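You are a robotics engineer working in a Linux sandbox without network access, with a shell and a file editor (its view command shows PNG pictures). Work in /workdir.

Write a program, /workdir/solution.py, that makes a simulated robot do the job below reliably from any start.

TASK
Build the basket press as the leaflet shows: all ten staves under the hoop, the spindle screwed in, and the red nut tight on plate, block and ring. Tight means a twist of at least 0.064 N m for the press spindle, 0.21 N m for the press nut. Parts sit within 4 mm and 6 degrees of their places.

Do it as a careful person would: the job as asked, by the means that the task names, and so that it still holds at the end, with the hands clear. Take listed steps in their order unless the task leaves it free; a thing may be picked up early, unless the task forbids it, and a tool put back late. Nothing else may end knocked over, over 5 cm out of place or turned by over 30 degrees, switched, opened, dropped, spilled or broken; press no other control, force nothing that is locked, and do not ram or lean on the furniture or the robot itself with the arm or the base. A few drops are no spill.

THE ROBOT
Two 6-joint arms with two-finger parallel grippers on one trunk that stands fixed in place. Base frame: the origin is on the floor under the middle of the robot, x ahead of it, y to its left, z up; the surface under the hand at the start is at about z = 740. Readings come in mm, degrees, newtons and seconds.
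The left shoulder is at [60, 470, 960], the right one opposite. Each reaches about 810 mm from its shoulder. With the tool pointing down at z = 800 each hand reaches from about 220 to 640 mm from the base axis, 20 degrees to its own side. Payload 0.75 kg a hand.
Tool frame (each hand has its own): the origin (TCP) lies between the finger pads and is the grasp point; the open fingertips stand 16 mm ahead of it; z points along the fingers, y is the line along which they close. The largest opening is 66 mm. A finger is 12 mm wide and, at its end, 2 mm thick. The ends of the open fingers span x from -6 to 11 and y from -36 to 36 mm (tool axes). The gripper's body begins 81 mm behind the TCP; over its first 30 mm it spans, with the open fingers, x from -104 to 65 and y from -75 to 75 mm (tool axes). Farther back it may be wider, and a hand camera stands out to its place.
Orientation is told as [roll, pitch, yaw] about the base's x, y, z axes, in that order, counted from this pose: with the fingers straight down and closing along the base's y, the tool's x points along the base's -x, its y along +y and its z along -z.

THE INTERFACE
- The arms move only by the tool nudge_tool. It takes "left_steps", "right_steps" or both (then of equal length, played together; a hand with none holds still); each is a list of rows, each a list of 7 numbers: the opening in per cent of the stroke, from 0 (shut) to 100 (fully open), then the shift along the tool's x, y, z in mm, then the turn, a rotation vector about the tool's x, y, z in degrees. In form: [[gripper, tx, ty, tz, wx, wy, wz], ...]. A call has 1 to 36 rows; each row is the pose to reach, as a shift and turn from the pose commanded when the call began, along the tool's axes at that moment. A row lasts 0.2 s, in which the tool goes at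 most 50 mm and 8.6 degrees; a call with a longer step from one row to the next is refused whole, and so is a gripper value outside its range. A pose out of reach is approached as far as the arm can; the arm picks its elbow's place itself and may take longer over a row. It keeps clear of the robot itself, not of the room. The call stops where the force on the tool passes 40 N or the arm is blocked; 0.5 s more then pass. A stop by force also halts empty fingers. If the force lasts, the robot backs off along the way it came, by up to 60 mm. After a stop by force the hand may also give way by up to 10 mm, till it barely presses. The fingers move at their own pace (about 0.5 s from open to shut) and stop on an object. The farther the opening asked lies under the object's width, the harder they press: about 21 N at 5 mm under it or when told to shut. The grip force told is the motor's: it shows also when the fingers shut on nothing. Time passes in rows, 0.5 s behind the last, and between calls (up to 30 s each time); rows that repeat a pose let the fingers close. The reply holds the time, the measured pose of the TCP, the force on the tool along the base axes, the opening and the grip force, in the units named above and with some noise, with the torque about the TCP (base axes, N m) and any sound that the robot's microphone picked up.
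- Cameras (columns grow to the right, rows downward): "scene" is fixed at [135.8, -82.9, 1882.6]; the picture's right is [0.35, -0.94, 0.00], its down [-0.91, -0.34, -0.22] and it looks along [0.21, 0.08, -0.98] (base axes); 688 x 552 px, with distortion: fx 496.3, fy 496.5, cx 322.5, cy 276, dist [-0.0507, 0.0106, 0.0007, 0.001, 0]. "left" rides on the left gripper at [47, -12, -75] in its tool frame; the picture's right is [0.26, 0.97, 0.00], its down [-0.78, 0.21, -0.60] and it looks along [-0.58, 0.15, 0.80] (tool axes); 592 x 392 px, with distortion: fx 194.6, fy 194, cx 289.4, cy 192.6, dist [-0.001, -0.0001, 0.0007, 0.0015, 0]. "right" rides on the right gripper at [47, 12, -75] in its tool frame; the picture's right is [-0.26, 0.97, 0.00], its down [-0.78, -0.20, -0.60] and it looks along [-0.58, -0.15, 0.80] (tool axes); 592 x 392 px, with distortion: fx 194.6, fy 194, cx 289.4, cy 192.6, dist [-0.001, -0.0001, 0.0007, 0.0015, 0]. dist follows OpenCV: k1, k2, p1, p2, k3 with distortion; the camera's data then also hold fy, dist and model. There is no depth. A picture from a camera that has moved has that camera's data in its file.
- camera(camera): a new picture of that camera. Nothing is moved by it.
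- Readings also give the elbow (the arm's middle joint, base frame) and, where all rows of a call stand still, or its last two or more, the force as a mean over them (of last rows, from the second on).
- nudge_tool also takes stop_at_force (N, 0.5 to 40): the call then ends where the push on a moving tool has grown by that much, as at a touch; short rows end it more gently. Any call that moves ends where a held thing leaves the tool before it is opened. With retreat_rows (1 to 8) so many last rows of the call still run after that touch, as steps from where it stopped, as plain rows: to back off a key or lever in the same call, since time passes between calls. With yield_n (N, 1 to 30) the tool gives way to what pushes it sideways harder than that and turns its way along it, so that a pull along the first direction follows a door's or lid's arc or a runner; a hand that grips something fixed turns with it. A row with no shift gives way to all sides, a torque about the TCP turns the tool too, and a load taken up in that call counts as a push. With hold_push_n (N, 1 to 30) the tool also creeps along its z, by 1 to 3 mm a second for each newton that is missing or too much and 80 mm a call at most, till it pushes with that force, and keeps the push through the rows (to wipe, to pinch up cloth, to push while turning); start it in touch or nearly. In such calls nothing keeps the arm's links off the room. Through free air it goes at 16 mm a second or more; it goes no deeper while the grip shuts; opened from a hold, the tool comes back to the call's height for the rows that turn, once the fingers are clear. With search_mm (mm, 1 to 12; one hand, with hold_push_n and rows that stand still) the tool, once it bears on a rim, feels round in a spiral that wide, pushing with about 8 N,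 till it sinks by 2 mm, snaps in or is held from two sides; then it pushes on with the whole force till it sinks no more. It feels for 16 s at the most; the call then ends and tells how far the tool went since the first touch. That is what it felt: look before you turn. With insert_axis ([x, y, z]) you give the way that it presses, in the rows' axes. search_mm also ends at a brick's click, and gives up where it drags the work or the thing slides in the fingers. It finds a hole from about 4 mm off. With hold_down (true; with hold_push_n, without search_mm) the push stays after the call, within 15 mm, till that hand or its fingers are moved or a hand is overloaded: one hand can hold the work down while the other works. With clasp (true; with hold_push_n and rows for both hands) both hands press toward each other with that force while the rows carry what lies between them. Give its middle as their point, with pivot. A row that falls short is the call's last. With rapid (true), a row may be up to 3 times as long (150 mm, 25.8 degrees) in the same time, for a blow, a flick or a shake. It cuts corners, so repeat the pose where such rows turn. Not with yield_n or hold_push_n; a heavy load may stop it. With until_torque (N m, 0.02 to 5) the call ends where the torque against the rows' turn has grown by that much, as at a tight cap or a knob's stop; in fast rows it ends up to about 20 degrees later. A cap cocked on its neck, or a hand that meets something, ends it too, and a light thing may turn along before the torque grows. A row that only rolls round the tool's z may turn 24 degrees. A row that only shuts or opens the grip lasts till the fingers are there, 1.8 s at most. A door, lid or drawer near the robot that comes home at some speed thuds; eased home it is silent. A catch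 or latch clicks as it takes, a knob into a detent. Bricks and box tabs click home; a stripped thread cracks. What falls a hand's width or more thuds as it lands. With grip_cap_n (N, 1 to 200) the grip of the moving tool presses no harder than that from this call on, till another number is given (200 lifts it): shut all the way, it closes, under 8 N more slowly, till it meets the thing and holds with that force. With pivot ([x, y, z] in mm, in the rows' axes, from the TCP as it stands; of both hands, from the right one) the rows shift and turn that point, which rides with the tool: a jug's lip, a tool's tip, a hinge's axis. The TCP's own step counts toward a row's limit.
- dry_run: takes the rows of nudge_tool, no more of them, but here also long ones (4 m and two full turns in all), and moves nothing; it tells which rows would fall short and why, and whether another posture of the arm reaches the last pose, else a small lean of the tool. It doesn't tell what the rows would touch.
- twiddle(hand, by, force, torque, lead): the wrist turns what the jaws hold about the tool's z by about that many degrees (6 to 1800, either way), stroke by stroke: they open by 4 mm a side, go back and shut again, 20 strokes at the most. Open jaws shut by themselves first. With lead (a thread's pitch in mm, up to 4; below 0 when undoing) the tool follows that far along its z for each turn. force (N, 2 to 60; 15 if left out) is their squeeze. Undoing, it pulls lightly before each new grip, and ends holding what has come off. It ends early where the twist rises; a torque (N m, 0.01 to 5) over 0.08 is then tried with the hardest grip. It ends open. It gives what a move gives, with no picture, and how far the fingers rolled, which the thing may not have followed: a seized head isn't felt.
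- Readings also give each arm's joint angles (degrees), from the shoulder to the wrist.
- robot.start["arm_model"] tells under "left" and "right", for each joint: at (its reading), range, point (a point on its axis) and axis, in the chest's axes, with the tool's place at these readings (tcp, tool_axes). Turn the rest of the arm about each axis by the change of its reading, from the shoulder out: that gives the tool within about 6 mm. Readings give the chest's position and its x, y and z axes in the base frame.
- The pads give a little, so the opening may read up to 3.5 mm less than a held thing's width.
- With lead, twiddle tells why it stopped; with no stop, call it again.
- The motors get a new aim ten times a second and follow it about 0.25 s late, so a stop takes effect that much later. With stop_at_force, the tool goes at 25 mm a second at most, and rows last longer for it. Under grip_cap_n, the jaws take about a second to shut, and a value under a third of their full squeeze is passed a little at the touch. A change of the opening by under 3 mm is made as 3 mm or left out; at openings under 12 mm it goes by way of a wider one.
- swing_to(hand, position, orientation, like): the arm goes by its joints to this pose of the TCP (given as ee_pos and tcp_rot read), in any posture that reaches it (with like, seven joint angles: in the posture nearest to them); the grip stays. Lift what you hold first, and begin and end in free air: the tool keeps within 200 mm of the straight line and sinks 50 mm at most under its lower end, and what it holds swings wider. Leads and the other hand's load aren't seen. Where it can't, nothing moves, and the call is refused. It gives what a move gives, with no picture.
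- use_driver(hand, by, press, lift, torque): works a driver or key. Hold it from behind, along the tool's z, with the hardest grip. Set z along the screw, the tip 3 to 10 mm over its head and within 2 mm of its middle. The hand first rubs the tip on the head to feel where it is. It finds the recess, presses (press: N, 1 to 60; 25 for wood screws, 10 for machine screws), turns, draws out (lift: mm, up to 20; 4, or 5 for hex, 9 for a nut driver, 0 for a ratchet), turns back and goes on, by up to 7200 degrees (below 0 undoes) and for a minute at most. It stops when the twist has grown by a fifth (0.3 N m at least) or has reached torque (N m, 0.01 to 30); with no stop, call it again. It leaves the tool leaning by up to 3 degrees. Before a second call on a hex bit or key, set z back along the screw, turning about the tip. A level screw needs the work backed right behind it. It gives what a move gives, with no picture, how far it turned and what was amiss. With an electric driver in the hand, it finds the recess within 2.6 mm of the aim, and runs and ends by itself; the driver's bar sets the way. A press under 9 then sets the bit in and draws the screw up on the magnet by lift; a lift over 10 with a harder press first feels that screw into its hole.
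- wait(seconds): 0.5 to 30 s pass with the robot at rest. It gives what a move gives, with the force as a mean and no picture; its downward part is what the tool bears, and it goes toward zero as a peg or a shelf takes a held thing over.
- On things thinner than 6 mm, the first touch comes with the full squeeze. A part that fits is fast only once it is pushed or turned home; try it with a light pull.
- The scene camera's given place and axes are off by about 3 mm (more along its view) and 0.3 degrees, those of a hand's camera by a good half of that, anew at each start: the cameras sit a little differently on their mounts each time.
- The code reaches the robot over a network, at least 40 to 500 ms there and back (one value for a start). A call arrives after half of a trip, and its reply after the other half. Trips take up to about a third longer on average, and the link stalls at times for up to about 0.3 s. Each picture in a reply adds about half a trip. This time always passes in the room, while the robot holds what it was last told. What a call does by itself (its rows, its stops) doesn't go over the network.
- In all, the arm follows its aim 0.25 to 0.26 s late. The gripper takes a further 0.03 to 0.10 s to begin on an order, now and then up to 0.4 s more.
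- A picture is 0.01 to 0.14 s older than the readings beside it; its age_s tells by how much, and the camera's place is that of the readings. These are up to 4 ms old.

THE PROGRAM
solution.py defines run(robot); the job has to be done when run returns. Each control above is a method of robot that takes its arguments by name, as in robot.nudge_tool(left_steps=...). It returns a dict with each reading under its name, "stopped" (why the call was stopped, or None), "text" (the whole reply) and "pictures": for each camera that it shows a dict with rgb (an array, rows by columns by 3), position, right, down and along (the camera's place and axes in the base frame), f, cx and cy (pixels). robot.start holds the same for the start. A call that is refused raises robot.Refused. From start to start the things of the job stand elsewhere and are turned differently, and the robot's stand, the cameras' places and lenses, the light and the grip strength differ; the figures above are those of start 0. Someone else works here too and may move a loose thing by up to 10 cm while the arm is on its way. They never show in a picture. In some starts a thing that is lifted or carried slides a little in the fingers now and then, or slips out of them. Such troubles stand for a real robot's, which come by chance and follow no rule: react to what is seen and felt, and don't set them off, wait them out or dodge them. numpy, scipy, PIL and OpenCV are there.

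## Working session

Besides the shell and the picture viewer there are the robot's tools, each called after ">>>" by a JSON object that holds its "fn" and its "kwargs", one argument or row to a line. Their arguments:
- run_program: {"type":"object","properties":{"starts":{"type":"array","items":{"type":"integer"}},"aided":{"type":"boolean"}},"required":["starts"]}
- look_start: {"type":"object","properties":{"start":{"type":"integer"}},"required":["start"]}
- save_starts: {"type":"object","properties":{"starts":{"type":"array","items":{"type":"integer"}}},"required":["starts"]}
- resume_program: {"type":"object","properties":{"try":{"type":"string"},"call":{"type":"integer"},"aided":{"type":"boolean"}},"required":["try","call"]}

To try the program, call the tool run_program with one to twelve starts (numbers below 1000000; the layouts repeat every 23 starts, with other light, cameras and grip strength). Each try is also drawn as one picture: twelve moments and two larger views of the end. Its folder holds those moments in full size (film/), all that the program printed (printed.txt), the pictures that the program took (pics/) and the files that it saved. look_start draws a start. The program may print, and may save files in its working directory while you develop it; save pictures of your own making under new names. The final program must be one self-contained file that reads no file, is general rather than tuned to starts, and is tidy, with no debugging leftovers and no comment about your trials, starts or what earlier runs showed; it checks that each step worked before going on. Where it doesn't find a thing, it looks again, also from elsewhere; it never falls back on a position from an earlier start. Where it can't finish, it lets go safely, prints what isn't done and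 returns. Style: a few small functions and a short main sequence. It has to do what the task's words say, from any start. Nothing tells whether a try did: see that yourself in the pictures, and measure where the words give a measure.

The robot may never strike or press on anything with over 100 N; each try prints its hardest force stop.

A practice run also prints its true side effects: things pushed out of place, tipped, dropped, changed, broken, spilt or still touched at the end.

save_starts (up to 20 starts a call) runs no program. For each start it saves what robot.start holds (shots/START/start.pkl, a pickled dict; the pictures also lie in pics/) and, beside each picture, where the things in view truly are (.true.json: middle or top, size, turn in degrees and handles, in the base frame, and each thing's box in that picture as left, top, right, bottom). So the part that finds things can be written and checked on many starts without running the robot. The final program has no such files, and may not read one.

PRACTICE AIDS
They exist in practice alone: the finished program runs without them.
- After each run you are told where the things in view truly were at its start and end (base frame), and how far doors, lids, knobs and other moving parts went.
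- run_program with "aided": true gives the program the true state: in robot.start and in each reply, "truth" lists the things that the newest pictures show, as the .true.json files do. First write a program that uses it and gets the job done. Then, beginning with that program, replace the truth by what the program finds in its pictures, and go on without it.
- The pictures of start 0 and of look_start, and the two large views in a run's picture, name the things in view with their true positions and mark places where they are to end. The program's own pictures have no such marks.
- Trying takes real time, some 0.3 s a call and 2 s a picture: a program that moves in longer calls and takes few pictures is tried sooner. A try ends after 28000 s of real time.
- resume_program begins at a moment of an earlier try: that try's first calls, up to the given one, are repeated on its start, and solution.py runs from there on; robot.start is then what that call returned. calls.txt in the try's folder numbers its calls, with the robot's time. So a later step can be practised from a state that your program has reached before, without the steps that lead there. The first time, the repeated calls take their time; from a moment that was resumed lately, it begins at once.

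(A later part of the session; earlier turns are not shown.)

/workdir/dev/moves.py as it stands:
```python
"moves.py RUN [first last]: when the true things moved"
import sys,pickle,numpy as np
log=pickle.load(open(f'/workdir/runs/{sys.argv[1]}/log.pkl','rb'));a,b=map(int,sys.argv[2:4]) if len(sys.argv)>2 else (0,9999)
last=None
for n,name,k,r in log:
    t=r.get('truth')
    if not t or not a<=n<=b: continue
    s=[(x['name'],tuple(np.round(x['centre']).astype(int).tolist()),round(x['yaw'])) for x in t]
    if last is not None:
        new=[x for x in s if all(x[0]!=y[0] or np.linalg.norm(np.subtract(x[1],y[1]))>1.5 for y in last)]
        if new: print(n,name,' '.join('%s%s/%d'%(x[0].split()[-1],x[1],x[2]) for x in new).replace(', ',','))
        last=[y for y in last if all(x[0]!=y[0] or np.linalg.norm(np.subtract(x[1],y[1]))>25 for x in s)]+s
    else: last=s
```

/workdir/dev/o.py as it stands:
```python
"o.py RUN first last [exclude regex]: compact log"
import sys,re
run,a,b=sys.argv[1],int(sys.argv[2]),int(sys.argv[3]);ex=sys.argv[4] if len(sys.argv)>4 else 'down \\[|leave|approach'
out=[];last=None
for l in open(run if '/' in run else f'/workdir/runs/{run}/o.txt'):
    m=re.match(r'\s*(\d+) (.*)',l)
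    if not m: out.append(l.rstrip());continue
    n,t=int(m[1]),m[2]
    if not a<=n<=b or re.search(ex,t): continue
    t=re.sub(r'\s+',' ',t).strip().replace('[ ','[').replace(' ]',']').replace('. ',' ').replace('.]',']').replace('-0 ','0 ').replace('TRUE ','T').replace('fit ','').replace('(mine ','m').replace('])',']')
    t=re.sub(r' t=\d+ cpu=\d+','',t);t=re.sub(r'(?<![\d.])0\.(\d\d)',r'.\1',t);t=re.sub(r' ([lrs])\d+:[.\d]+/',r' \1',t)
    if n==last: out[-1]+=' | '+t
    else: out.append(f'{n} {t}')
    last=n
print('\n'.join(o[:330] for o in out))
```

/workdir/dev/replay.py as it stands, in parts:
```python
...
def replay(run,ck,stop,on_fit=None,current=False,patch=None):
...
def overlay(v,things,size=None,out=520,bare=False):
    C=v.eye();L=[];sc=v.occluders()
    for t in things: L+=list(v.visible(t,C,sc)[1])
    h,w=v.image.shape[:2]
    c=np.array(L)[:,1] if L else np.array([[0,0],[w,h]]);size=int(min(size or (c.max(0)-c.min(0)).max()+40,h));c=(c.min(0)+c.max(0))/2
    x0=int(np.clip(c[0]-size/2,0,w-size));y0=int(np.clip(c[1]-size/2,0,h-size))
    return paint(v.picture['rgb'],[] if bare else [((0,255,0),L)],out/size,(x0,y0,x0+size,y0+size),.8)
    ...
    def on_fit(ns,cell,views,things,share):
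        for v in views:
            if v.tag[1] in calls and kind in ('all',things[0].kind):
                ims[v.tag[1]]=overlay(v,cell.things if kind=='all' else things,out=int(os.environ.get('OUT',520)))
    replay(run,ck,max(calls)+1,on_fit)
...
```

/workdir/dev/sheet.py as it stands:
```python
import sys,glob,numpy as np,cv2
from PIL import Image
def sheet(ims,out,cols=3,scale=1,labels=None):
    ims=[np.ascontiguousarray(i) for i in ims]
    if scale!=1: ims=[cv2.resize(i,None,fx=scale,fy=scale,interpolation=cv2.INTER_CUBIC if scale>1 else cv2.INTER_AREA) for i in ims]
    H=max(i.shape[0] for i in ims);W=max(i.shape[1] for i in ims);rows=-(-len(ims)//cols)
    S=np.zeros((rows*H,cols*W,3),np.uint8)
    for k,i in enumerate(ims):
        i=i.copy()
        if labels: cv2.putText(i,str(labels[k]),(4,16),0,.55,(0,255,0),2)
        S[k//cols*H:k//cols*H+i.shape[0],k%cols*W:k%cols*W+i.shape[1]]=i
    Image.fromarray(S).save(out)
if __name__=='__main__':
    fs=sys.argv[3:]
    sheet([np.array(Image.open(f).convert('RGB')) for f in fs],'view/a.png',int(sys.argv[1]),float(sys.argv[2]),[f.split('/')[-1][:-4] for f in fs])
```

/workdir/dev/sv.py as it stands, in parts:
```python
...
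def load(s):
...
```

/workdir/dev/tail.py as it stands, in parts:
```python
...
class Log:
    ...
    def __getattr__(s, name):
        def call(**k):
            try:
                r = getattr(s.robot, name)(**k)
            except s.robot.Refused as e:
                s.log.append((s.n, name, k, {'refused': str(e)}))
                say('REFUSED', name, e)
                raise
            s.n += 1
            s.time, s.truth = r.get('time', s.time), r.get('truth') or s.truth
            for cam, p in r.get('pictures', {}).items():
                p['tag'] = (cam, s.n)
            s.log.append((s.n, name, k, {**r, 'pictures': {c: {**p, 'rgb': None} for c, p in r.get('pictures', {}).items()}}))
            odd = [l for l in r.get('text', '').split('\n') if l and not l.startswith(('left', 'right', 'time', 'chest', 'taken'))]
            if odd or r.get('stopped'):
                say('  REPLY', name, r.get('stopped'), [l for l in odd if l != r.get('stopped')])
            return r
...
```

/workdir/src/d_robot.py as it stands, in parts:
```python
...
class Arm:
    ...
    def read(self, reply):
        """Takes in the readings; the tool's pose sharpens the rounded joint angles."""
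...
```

```bash
cd /workdir && python3 dev/o.py 031_start1 560 606 'leave|approach'; echo; python3 dev/moves.py 031_start17 470 720 | grep -i "hoop" | sed 's/stave([0-9,]*)\/[-0-9]* *//g' | tail -22 | cut -c1-120
```

```text
560 REPLY nudge_tool None ['stops so far: 1, the hardest at 41 N']
561 REPLY nudge_tool None ['stops so far: 1, the hardest at 41 N']
562 REPLY nudge_tool None ['stops so far: 1, the hardest at 41 N'] | down [1.7 -1.6 27.9] 3.5 [2.8 -2.1 0.2]
563 REPLY nudge_tool None ['stops so far: 1, the hardest at 41 N'] | down [1.4 -1.2 23.2] 3.7 [0.8 -1.5 0.3]
564 REPLY nudge_tool None ['stops so far: 1, the hardest at 41 N'] | down [1.2 -0.8 18.3] 3.8 [2 -1.1 0.6]
565 REPLY nudge_tool None ['stops so far: 1, the hardest at 41 N'] | down [2.3 -1.8 17.4] 7.9 [0.1 0.3 1.9]
566 REPLY nudge_tool None ['stops so far: 1, the hardest at 41 N'] | down [3.2 -2.4 14.7] 10.2 [0.3 0.7 3.4]
567 REPLY nudge_tool None ['stops so far: 1, the hardest at 41 N'] | wiggled [0.3 1.9 1.4 -0.1 0 0.8] [-4.1 3.1 1.5]
568 base 10 .72* .71 .72 l506 | stave 1 .75* l31 | height 2.1 owed 0.0 T[498 2 836] yaw -56 tilt 1 m[3.9 1.3 -1.8]
569 REPLY nudge_tool None ['stops so far: 1, the hardest at 41 N']
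570 REPLY nudge_tool None ['stops so far: 1, the hardest at 41 N']
571 base 10 .65* .66 .65 l501 | stave 1 .77* l47 | placed [0 0.1 0 0.3 -0.2 -1] T[498 1 832] yaw -55 tilt 0 m[2.8 1.5 0.1] | STEP the hoop | plan hoop L8/w16/t30/z22/d8 to seat
572 REPLY nudge_tool None ['stops so far: 1, the hardest at 41 N']
573 REPLY nudge_tool None ['stops so far: 1, the hardest at 41 N']
574 base 19 .51* .54 .56 l273 | hoop 1 .59* .89* l87
575 REPLY nudge_tool None ['stops so far: 1, the hardest at 41 N']
576 base 19 .59* .62 .59 l185 | hoop 1 .81* l62
577 REPLY nudge_tool None ['stops so far: 1, the hardest at 41 N']
578 REPLY nudge_tool None ['stops so far: 1, the hardest at 41 N']
579 REPLY nudge_tool None ['stops so far: 1, the hardest at 41 N']
580 REPLY nudge_tool None ['stops so far: 1, the hardest at 41 N'] | gripped 14.7 miss [0.2 -0.5 -0.1] [0.3 -0.2 0]
581 REPLY nudge_tool None ['stops so far: 1, the hardest at 41 N']
582 REPLY nudge_tool None ['stops so far: 1, the hardest at 41 N']
583 hoop 1 .79* l43 | in hand [-0.4 0 0.5 0.1 -1 0.1] T[325 74 779] yaw 172 tilt 2 m[4 0.7 -0.9]
584 REPLY nudge_tool None ['stops so far: 1, the hardest at 41 N']
585 REPLY nudge_tool None ['stops so far: 1, the hardest at 41 N']
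586 base 11 .61* .61 .67 l240 | hoop 1 .69* .81* l43
587 REPLY nudge_tool None ['stops so far: 1, the hardest at 41 N']
588 REPLY nudge_tool None ['stops so far: 1, the hardest at 41 N']
589 REPLY nudge_tool None ['stops so far: 1, the hardest at 41 N']
591 base 11 .72* l256 r240 | hoop 1 .61* .60 .64 l42 r70 | align [-1.5 -0.4 -0.5 -0.4 0.3 0.6] T[545 38 897] yaw 65 tilt 1 m[1.8 -0.7 -0.9]
592 REPLY nudge_tool None ['stops so far: 1, the hardest at 41 N']
593 REPLY nudge_tool None ['stops so far: 1, the hardest at 41 N']
594 REPLY nudge_tool None ['stops so far: 1, the hardest at 41 N']
595 REPLY nudge_tool None ['stops so far: 1, the hardest at 41 N'] | down [-0.2 1.6 5.9] 4.4 [5.9 -4.7 -2.3]
596 REPLY nudge_tool None ['stops so far: 1, the hardest at 41 N'] | down [0 1.7 4.5] 8.0 [-3.6 2.8 -3.3]
597 REPLY nudge_tool None ['stops so far: 1, the hardest at 41 N'] | down [0 1.9 0.4] 8.9 [3.1 -2.8 -1.8]
599 base 11 .69* .70 .69 l267 r230 | hoop 1 .62* .78* l43 r71 | height 10.5 owed 8.9 T[543 38 887] yaw 64 tilt 0 m[2.2 0.4 0.2]
600 REPLY nudge_tool None ['stops so far: 1, the hardest at 41 N']
601 REPLY nudge_tool None ['stops so far: 1, the hardest at 41 N']
602 REPLY nudge_tool None ['stops so far: 1, the hardest at 41 N']
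604 base 11 .54* .57 .56 l252 r200 | hoop 1 .43* l91 r81 | placed [-0.4 0 -2.5 -0.7 -0.1 -0] T[542 40 876] yaw 64 tilt 0 m[4.9 -3.9 -1.9] | TROUBLE the hoop is not in its place
605 REPLY nudge_tool None ['stops so far: 1, the hardest at 41 N']
606 REPLY nudge_tool None ['stops so far: 1, the hardest at 41 N']

662 nudge_tool hoop(547,83,876)/-133 plate(544,85,872)/-32
```

```bash
cd /workdir && sed -i "s/if l and not l.startswith(('left', 'right', 'time', 'chest', 'taken'))/if l and not l.startswith(('left', 'right', 'time', 'chest', 'taken', 'stops so far'))/" dev/tail.py && python3 - <<'EOF'
s=open('/workdir/dev/replay.py').read()
s=s.replace("overlay(v,cell.things if kind=='all' else things,","overlay(v,cell.things if kind=='all' else things,size=int(os.environ.get('SIZE',0)),")
open('/workdir/dev/replay.py','w').write(s)
EOF
export OMP_NUM_THREADS=1 OPENBLAS_NUM_THREADS=1; python3 dev/replay.py 031_start1 hoop 583 590 591 599 603 604
```

```text
Trying again: the hoop is not in its place.
```

View /workdir/view/a.png

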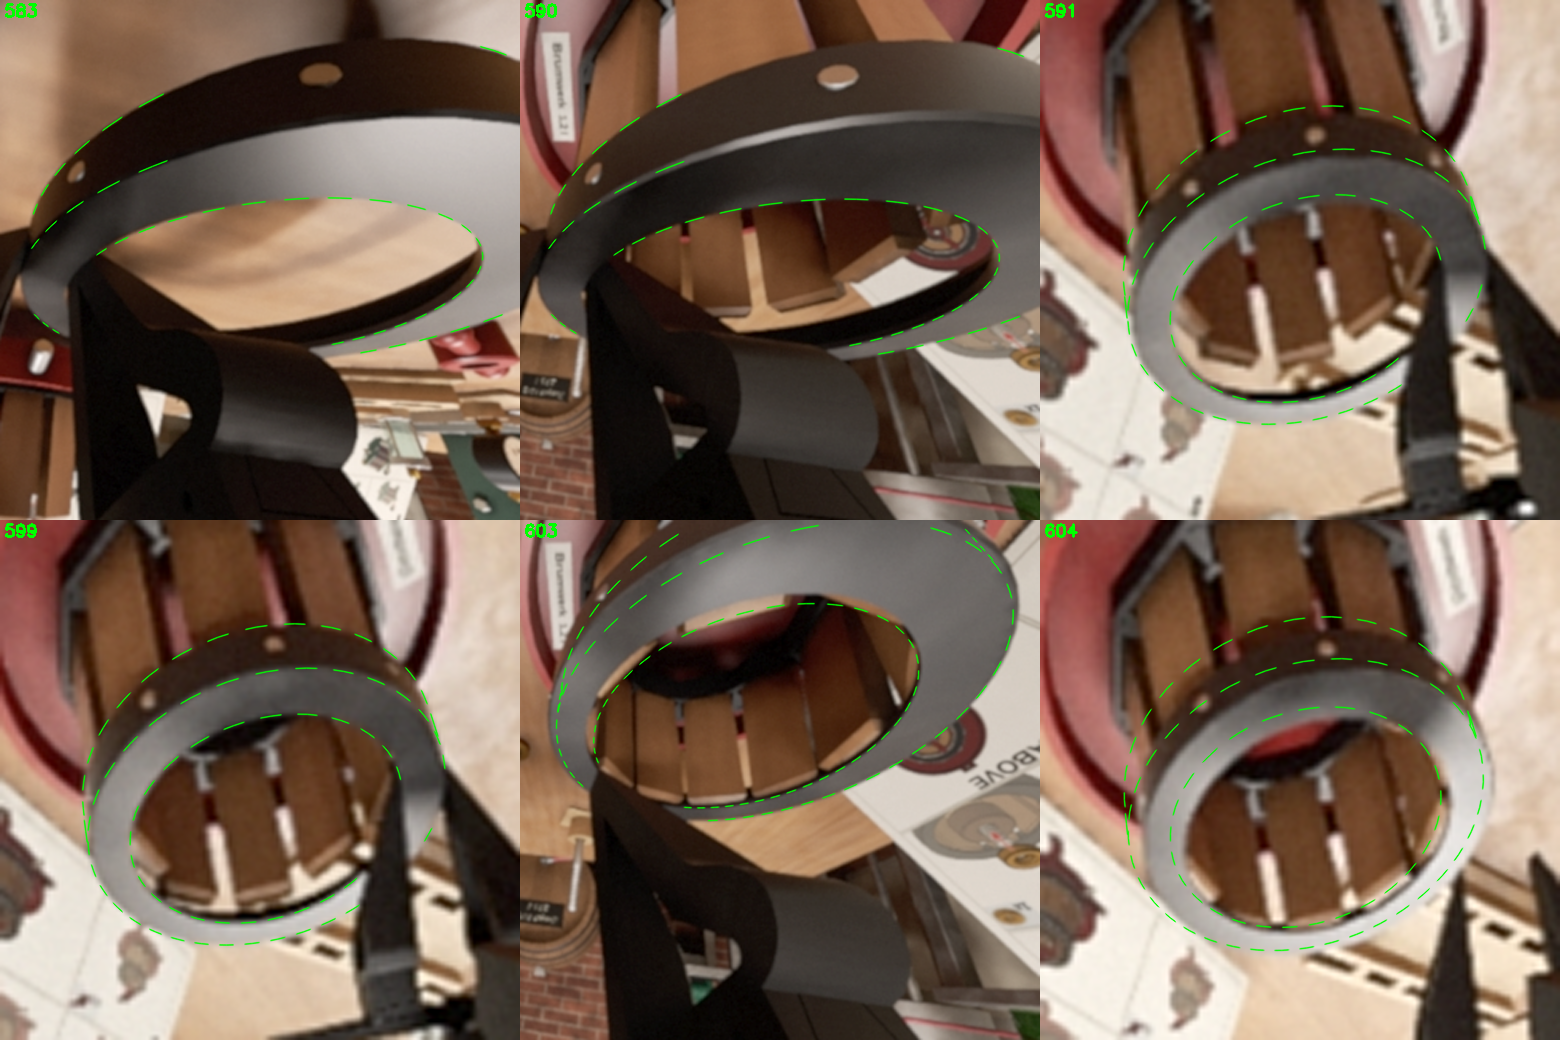

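```bash
cd /workdir && python3 dev/o.py 031_start17 520 668 'leave|approach|REPLY' | cut -c1-250 | awk '/stroke /{n++; if(n>2&&n<15) next} {print}'
```

```text
523 stroke 100 3.22 of 4.50 False 12.8 [-4.5 3.4 -0.4] T[545 85 848] yaw 75 tilt 0 m[3.6 -2.9 6.6]
527 stroke 105 3.50 of 4.50 False 12.9 [-4.6 3 0.3] T[545 85 847] yaw -25 tilt 0 m[3.6 -2.9 7.6]
539 base 12 .68* .67 .70 l261 | spindle 1 .80* l39 | placed [-0.5 0.8 3.8 0.7 -0.2 0] T[545 85 847] yaw -111 tilt 0 m[3.1 -3.2 2.3] | STEP the plate | plan plate R0/w42/t20/z80/d1 to [360 0 740]
545 plate 1 .80* r123
547 plate 1 .86* r149
551 gripped 40.5 miss [0.3 0.1 0.2] [0.1 -0.7 -0]
554 plate 1 .88* r147 | in hand [0.4 0.2 0.6 0.2 -1.2 -0.1] T[531 -109 822] yaw -86 tilt 2 m[3.1 -2.1 -0.1]
556 base 19 .64* .67 .62 r208 | plate 1 .89* r147
561 base 19 .69* .73 .71 r205 l284 | plate 1 .73* r147 l78 | align [3.4 -0.6 3.8 -0.2 -0.2 -0.2] T[357 3 793] yaw -71 tilt 0 m[4.9 -0.4 -0.2]
566 base 19 .69* .71 .73 r203 l284 | plate 1 .75* r147 l78 | align [1.5 -0.8 0.5 0.1 -0.3 0] T[357 1 790] yaw -70 tilt 0 m[4.4 -0.3 -0.5]
570 down [0.6 0.6 0.8] 0.2 [0.8 2.5 -2.8]
571 down [0.3 0.1 -0.6] 0.6 [1 1.7 -0.4]
573 base 19 .71* .72 .72 r191 l284 | plate 1 .74* r147 l78 | height 1.2 owed 0.6 T[355 0 785] yaw -71 tilt 0 m[4.4 -0.2 0.2]
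577 base 19 .71* .67 .71 r246 l283 | plate 1 .62* .61 .75* r120 l84 | placed [-1 -0.9 -0.3 -0.2 -0.1 -0.5] T[355 0 784] yaw -71 tilt 0 m[5.1 -1.3 -0.3] | plan plate L4/w42/t30/z92/d12 to seat
582 plate 1 .80* l114
584 plate 1 .82* l131
588 gripped 41.2 miss [1.1 -0.2 -0.5] [-0.3 0.2 -0.2]
591 plate 1 .85* l126 | in hand [1.1 0 -0.3 0 0.3 0] T[353 5 822] yaw -71 tilt 3 m[4.8 -2 -1.3]
593 leaflet 6 .73* l93 | base 13 .43* l9 | plate 1 .87* l126
598 base 13 .69* .70 .71 l16 r164 | plate 1 .76* l126 r45 | align [1.2 2.7 -3.8 0.1 0.6 0.2] T[546 86 965] yaw -39 tilt 1 m[5.6 -3.4 -1.2]
603 base 13 .66* .69 .68 l13 r162 | plate 1 .76* l126 r45 | align [-1.5 1 0.3 0.2 0.9 0.3] T[542 87 969] yaw -39 tilt 1 m[6.6 -4 -1.1]
607 down [-0.7 0 122.7] 0.0 [5.5 -4.4 0.2]
608 down [0.4 -0.2 118.9] 1.2 [6.7 -4.4 1.7]
609 down [0.2 0.7 114.1] 1.4 [6.1 -5.6 -0.4]
610 down [0.2 0.2 111] 3.3 [3.4 -2.4 0.1]
611 down [1 0.4 101.9] 6.2 [3.7 -3.3 -0.5]
612 down [0.3 1 90] 6.3 [5.1 -3.3 -1.4]
613 down [0.4 0.6 80.5] 8.8 [3 -2.2 -0.5]
614 down [0.8 -0.1 70.1] 10.3 [1.1 -1 -0.9]
615 wiggled [-0.5 0.4 67.2 -0.2 0.5 0.3] [-1.4 -0.3 -3.1]
617 base 13 .72* l131 r157 | plate 1 .76* l126 r30 | height 69.3 owed 0.0 T[544 86 895] yaw -38 tilt 1 m[4.3 -3.1 1]
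621 base 13 .73* l18 r162 | plate 1 .68* .80* l125 r44 | align [1.9 1.9 -5 0.1 -0.4 0.2] T[546 85 962] yaw -36 tilt 0 m[4.9 -3 0.6]
625 base 13 .72* .73 .73 l19 r167 | plate 1 .81* l125 r44 | align [0.7 0.9 1.3 0.2 -0.5 0.2] T[545 86 969] yaw -36 tilt 0 m[4.3 -3.8 -0.1]
629 down [0.8 -0.5 125.9] 1.2 [5.7 -3.9 1.7]
630 down [0.1 0.5 117.3] 0.0 [6.7 -5 -1]
631 down [-0.2 0.5 113.2] 0.9 [6.5 -5 0.9]
632 down [0.8 0.3 110.4] 3.1 [4.9 -3.7 -0.3]
633 down [0.4 0.6 99] 3.7 [5.1 -4.1 0.3]
634 down [0.4 0.4 88.6] 5.3 [4.9 -4.2 0.2]
635 down [0.3 0.1 77.6] 6.3 [5 -3.3 1]
636 down [1.4 -1 69.1] 9.8 [2.4 -2.6 1.7]
637 wiggled [-1.5 -0.4 65.5 -0.3 0.8 0.3] [-2.1 1.9 -2.2]
639 base 13 .71* .69 .71 l132 r158 | plate 1 .66* .85* l129 r30 | height 66.9 owed 0.0 T[544 86 893] yaw -34 tilt 1 m[5 -3.8 0.6]
643 base 13 .69* .67 .67 l29 r163 | plate 1 .74* l129 r45 | align [-2.3 1.3 -8.1 0.2 1.3 0.2] T[544 87 959] yaw -33 tilt 0 m[4.5 -3.5 0.5]
649 base 13 .69* .68 .71 l29 r165 | plate 1 .72* l127 r45 | align [1.3 1 -4.8 0.2 0.4 0.4] T[545 85 963] yaw -33 tilt 1 m[5.3 -3.7 -0.1]
653 down [0.2 -1.4 126.9] 1.7 [4.8 -2.9 -0.7]
654 down [-0.4 0.5 116.4] 0.0 [6.9 -5.4 0.1]
655 down [-0.7 0.7 110.6] 0.0 [3.5 -3.6 0.1]
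656 down [-0.4 0.7 101] 2.4 [6.2 -4.7 -0.7]
657 down [-1 1.2 88.4] 1.8 [7.1 -5.7 -0.3]
658 down [-0.8 0.6 79.5] 4.8 [4.8 -4 -0.5]
659 down [-1 0.8 68.2] 5.5 [5.1 -3.5 -0.4]
660 down [-0.9 0.5 57.1] 6.5 [4.5 -4.2 -0.1]
661 down [-0.2 -0.1 47.9] 9.2 [1.9 -2.4 -0.6]
662 wiggled [-0.4 -0.2 45 -0.1 0.3 0.3] [1.4 -1.3 -1.6]
664 base 13 .64* .64 .66 l160 r164 | plate 1 .71* .73 .73 l110 r23 | height 46.6 owed 0.0 T[544 85 872] yaw -32 tilt 0 m[1.1 -0.4 1.3]
668 base 13 .66* .70 .70 l28 r165 | plate 1 .71* .86* l127 r44 | align [2.6 1.5 -4.6 -0.1 -0.6 0.5] T[547 84 963] yaw -31 tilt 1 m[4.2 -2.6 0.1]
```

```bash
cd /workdir && python3 dev/o.py 031_start17 40 125 'leave|approach|REPLY|down' | cut -c1-260 | grep -v "^[0-9]* rack [0-9]* [^|]*$" | head -30; python3 dev/o.py 031_start17 524 539 'leave|approach|REPLY|down' | cut -c1-200
```

```text
41 base 20 .50* .55 .55 r333 | calibrated [80.3 54.5 53.6 -61.9 67.5 -146] [-2.1 -1.7 1.4 0.5 -0.1 -1.4] | doubt [1.1 1.3 1.7] 49
45 base 20 .63* .61 .61 r545 | calibrated [30.7 33.4 118.9 130.9 47.9 79.7] [-0.9 -0.8 -0.9 0.1 -0.1 -0.1]
46 STEP the first five staves | POCKET 0 | plan stave L4/w10/t50/z96/d0 to seat
55 gripped 8.8 miss [0.5 -0.1 -0] [0.1 -0.2 0.4]
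58 stave 1 .89* l68 | in hand [0 -0.6 0.3 -0.3 0.5 0] T[590 353 903] yaw -71 tilt 1 m[5.1 -2.8 -0.8]
60 leaflet 18 .70* .72 .72 l155 | base 1 .24* l67 | stave 1 .86* l68
62 leaflet 18 .68* .67 .71 l163 | base 1 .24* l93 | stave 1 .90* l68 | align [-1 1 -2.5 -0.3 0 0] T[589 90 854] yaw -86 tilt 1 m[3.4 -3.2 -1.4]
74 base 1 .54* .54 .61 l111 | stave 1 .40* .90* l68 | height -1.3 owed 9.0 T[588 88 832] yaw -86 tilt 2 m[-7.5 -4.6 -1.4]
78 leaflet 18 .52* .69* .71 l170 | base 1 .25* l31 | stave 1 .81* l48 | placed [0 0.4 -0.1 -2.5 0.3 -0.2] T[589 88 832] yaw -86 tilt 3 m[5 -2.4 -0.1] | POCKET 3 | plan stave L1/w10/t20/z96/d0 to seat
85 gripped 8.8 miss [0.6 -0.4 -0.1] [0.1 -0.1 0]
88 stave 1 .85* l54 | in hand [0.9 -0.3 0 0.1 -0.1 -0.1] T[571 201 869] yaw -71 tilt 2 m[5.9 -4.3 -0.7]
90 base 2 .40* .47 .59* l167 | stave 1 .85* l54
92 base 2 .62* .66 .69 l162 | stave 1 .85* l54 | align [-1 0 -1.1 0.1 0.1 -0.4] T[520 137 856] yaw 20 tilt 1 m[-6.7 -2.7 -1.9]
100 wiggled [4.5 -4.7 15.9 -1.1 -1 0] [4.5 -4.3 5.1]
101 base 2 .62* .63 .67 l156 | stave 1 .63* .81* l59 | height 17.2 owed 10.1 T[523 135 850] yaw 21 tilt 1 m[-9.1 -3.4 -0.6]
105 base 2 .70* .70 .72 l160 | stave 1 .88* l59 | align [-0.9 0.3 -1.4 0.2 0.2 -0.4] T[522 138 855] yaw 20 tilt 1 m[-8.5 -3.4 -1.2]
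113 wiggled [4.6 -0.6 3.1 0 -0.2 -0.1] [5.8 -4 0]
114 base 2 .67* .69 .72 l164 | stave 1 .65* .82* l40 | height 3.2 owed 0.0 T[525 140 836] yaw 20 tilt 3 m[-9.8 -4.5 -0.6]
117 base 2 .62* .65 .63 l167 | stave 1 .77* l57 | placed [0.3 -0.5 4.2 0.1 1 -1.1] T[527 140 832] yaw 18 tilt 0 m[-11.5 -5.3 4.4] | TROUBLE the stave is not in its place
121 base 3 .33* .81* l254 | plan stave L1/w10/t10/z95/d0 to seat
124 base 3 .81* l208
527 stroke 105 3.50 of 4.50 False 12.9 [-4.6 3 0.3] T[545 85 847] yaw -25 tilt 0 m[3.6 -2.9 7.6]
531 stroke 40 3.60 of 4.50 True 12.9 [0.6 0.7 -0.5] T[545 85 847] yaw -70 tilt 0 m[3.6 -2.9 7.6]
535 stroke 35 3.68 of 4.50 False 12.9 [2.8 -3.8 -1.6] T[545 85 847] yaw -111 tilt 0 m[3.6 -2.9 7.6]
539 base 12 .68* .67 .70 l261 | spindle 1 .80* l39 | placed [-0.5 0.8 3.8 0.7 -0.2 0] T[545 85 847] yaw -111 tilt 0 m[3.1 -3.2 2.3] | STEP the plate | plan plate R0/w42/t20/z80/d1 to [360 0 740]
```

View /workdir/runs/031_start17/film.png

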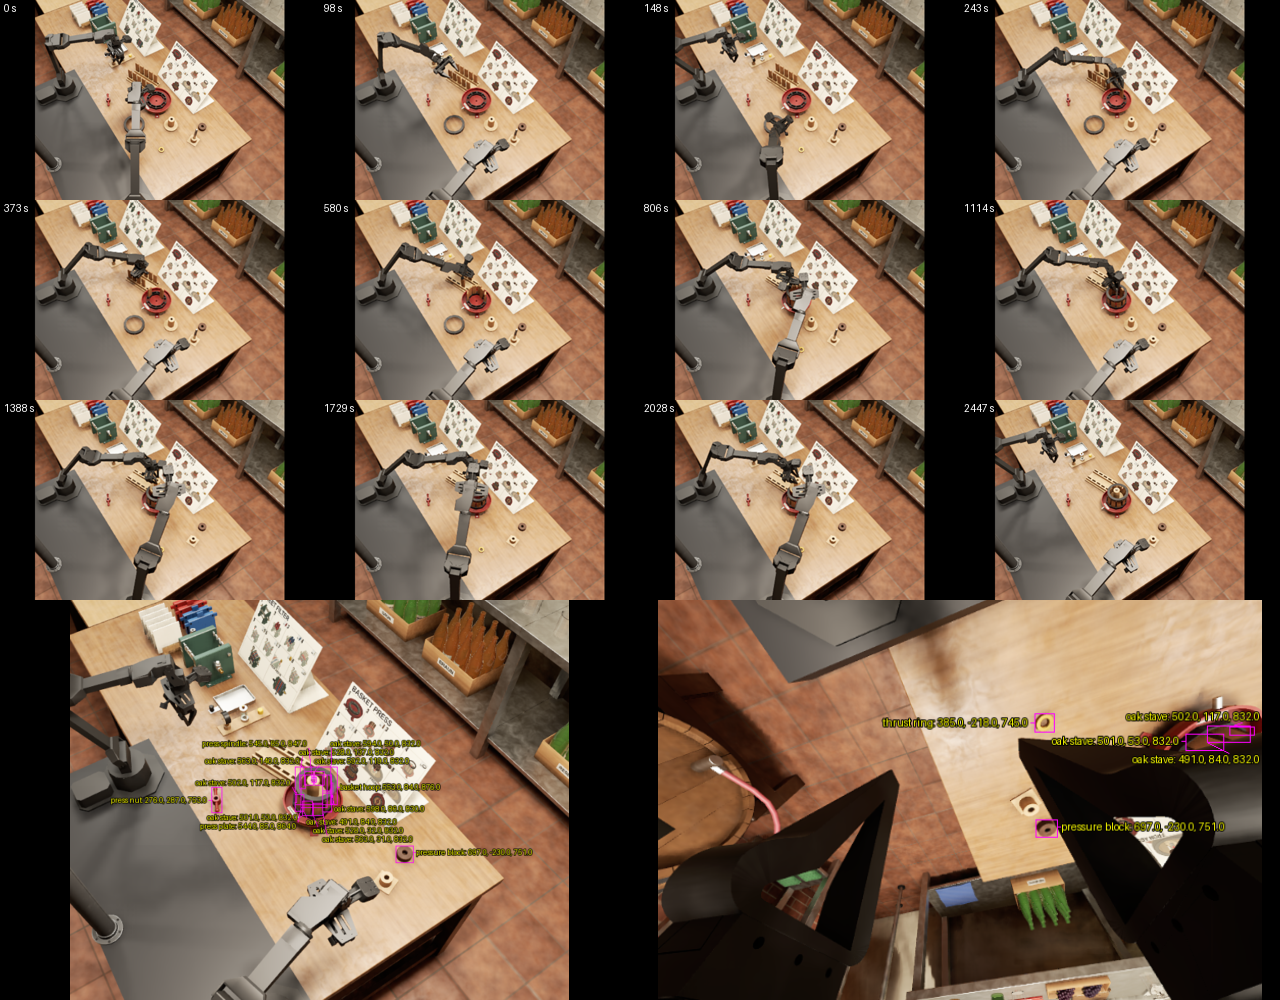

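```bash
cd /workdir && python3 dev/o.py 031_start1 128 139 'xxx' | cut -c1-200 | tail -8; python3 - <<'EOF'
import pickle,numpy as np
np.set_printoptions(suppress=True,precision=0,linewidth=200)
log=pickle.load(open(f'/workdir/runs/031_start1/log.pkl','rb'))
for n,name,k,r in log:
    if 136<=n<=138 and name!='camera': print(n,np.delete(r['left_joint angles'],2),r['left_ee_pos'],r['left_contact_force'],len(k['left_steps']),np.array(k['left_steps'][:4])[:,1:].ravel())
log=pickle.load(open(f'/workdir/runs/031_start17/log.pkl','rb'))
print([(n,r['left_wrist_torque'][2]) for n,name,k,r in log if 460<n<540 and name!='camera' and k.get('left_steps',[[1]])[0][0]==0 and len(k['left_steps'])>4])
EOF
```

```text
128 rack 10 .72* l453
130 rack 10 .75* l510
132 rack 10 .75* l508
134 rack 10 .75* l511
138 REPLY nudge_tool stopped in row 3 (left hand): the force on the tool passed its limit at 41 N (the readings are from after the stop); the commanded pose is now the measured one ['stops so far: 1, 
139 REPLY nudge_tool None ['stops so far: 1, the hardest at 41 N']
136 [   8.   33.   81.   17.   80. -147.] [487.9, 349.5, 868.9] [2.4, -0.8, 17.7] 8 [-0. -5.  1.  0.  0.  0.  1. -6.  3.  0.  0.  0.  2. -7.  6.  0.  0.  0.  4. -9.  9.  0.  0.  0.]
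137 [   8.   32.   83.   17.   78. -148.] [489.5, 355.2, 868.2] [4.8, 2.8, 36.2] 7 [-0. -0.  2.  0.  0.  0.  0. -1.  4.  0.  0.  0.  0. -2.  7.  0.  0.  0.  0. -3.  9.  0.  0.  0.]
138 [   8.   32.   83.   17.   77. -148.] [488.8, 354.7, 868.9] [-3.2, -0.2, 5.0] 7 [-1. -0.  2.  0.  0.  0. -1. -0.  5.  0.  0.  0. -2. -0.  7.  0.  0.  0. -2. -0.  9.  0.  0.  0.]
[(470, 0.04), (476, 0.05), (481, 0.05), (486, 0.02), (491, 0.02), (496, 0.02), (500, 0.04), (504, 0.03), (509, 0.04), (514, 0.05), (519, 0.03), (523, 0.03), (527, 0.04), (531, -0.07), (535, 0.06)]
```

```bash
cd /workdir && python3 dev/o.py 031_start1 112 127 'xxx' | cut -c1-200 | tail -9; python3 dev/moves.py 031_start1 100 142 | cut -c1-250 | tail -6;  export OMP_NUM_THREADS=1 OPENBLAS_NUM_THREADS=1; CK=$(ls runs/031_start1/ck*.pkl | sed -n 2p | sed 's/.*ck0*//;s/.pkl//') python3 dev/replay.py 031_start1 rack 128 130 134
```

```text
115 down [2.1 -2.6 18.7] 5.3 [1.2 -1.9 0.8]
116 down [3.3 -2 15.9] 7.5 [0 0.3 1.1]
117 down [5.5 0.6 11.7] 8.4 [0 0.5 2.4]
118 down [5.2 1 5.8] 7.4 [-1.3 3.2 1.8]
119 down [6.4 0.8 3.7] 12.1 [-2.5 2 5.6]
120 leaflet 18 .64* .69 .68 l138 | base 1 .79* l91 | stave 1 .80* l69 | height 0.6 owed 12.1 T[602 39 836] yaw -89 tilt 5 m[3.6 2.5 -3.4]
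122 leave left [-29.5 1 20.6]
124 leaflet 18 .63* .63 .62 l189 | base 1 .14* l32 | stave 1 .79* l57 | placed [-0.2 0 -4.3 0.1 0 -0.5] T[599 35 832] yaw -90 tilt 4 m[2.7 2.7 -4.2] | POCKET 4 | plan stave L5/w28/t20/z104/d0 to seat
125 approach left [14.5 8.6 47.1]
119 nudge_tool stave(602,39,836)/-89
122 nudge_tool stave(601,37,833)/-90
123 nudge_tool stave(599,35,832)/-90
136 nudge_tool stave(486,353,800)/-60
137 nudge_tool stave(486,355,800)/-60
139 nudge_tool stave(488,351,800)/-60
```

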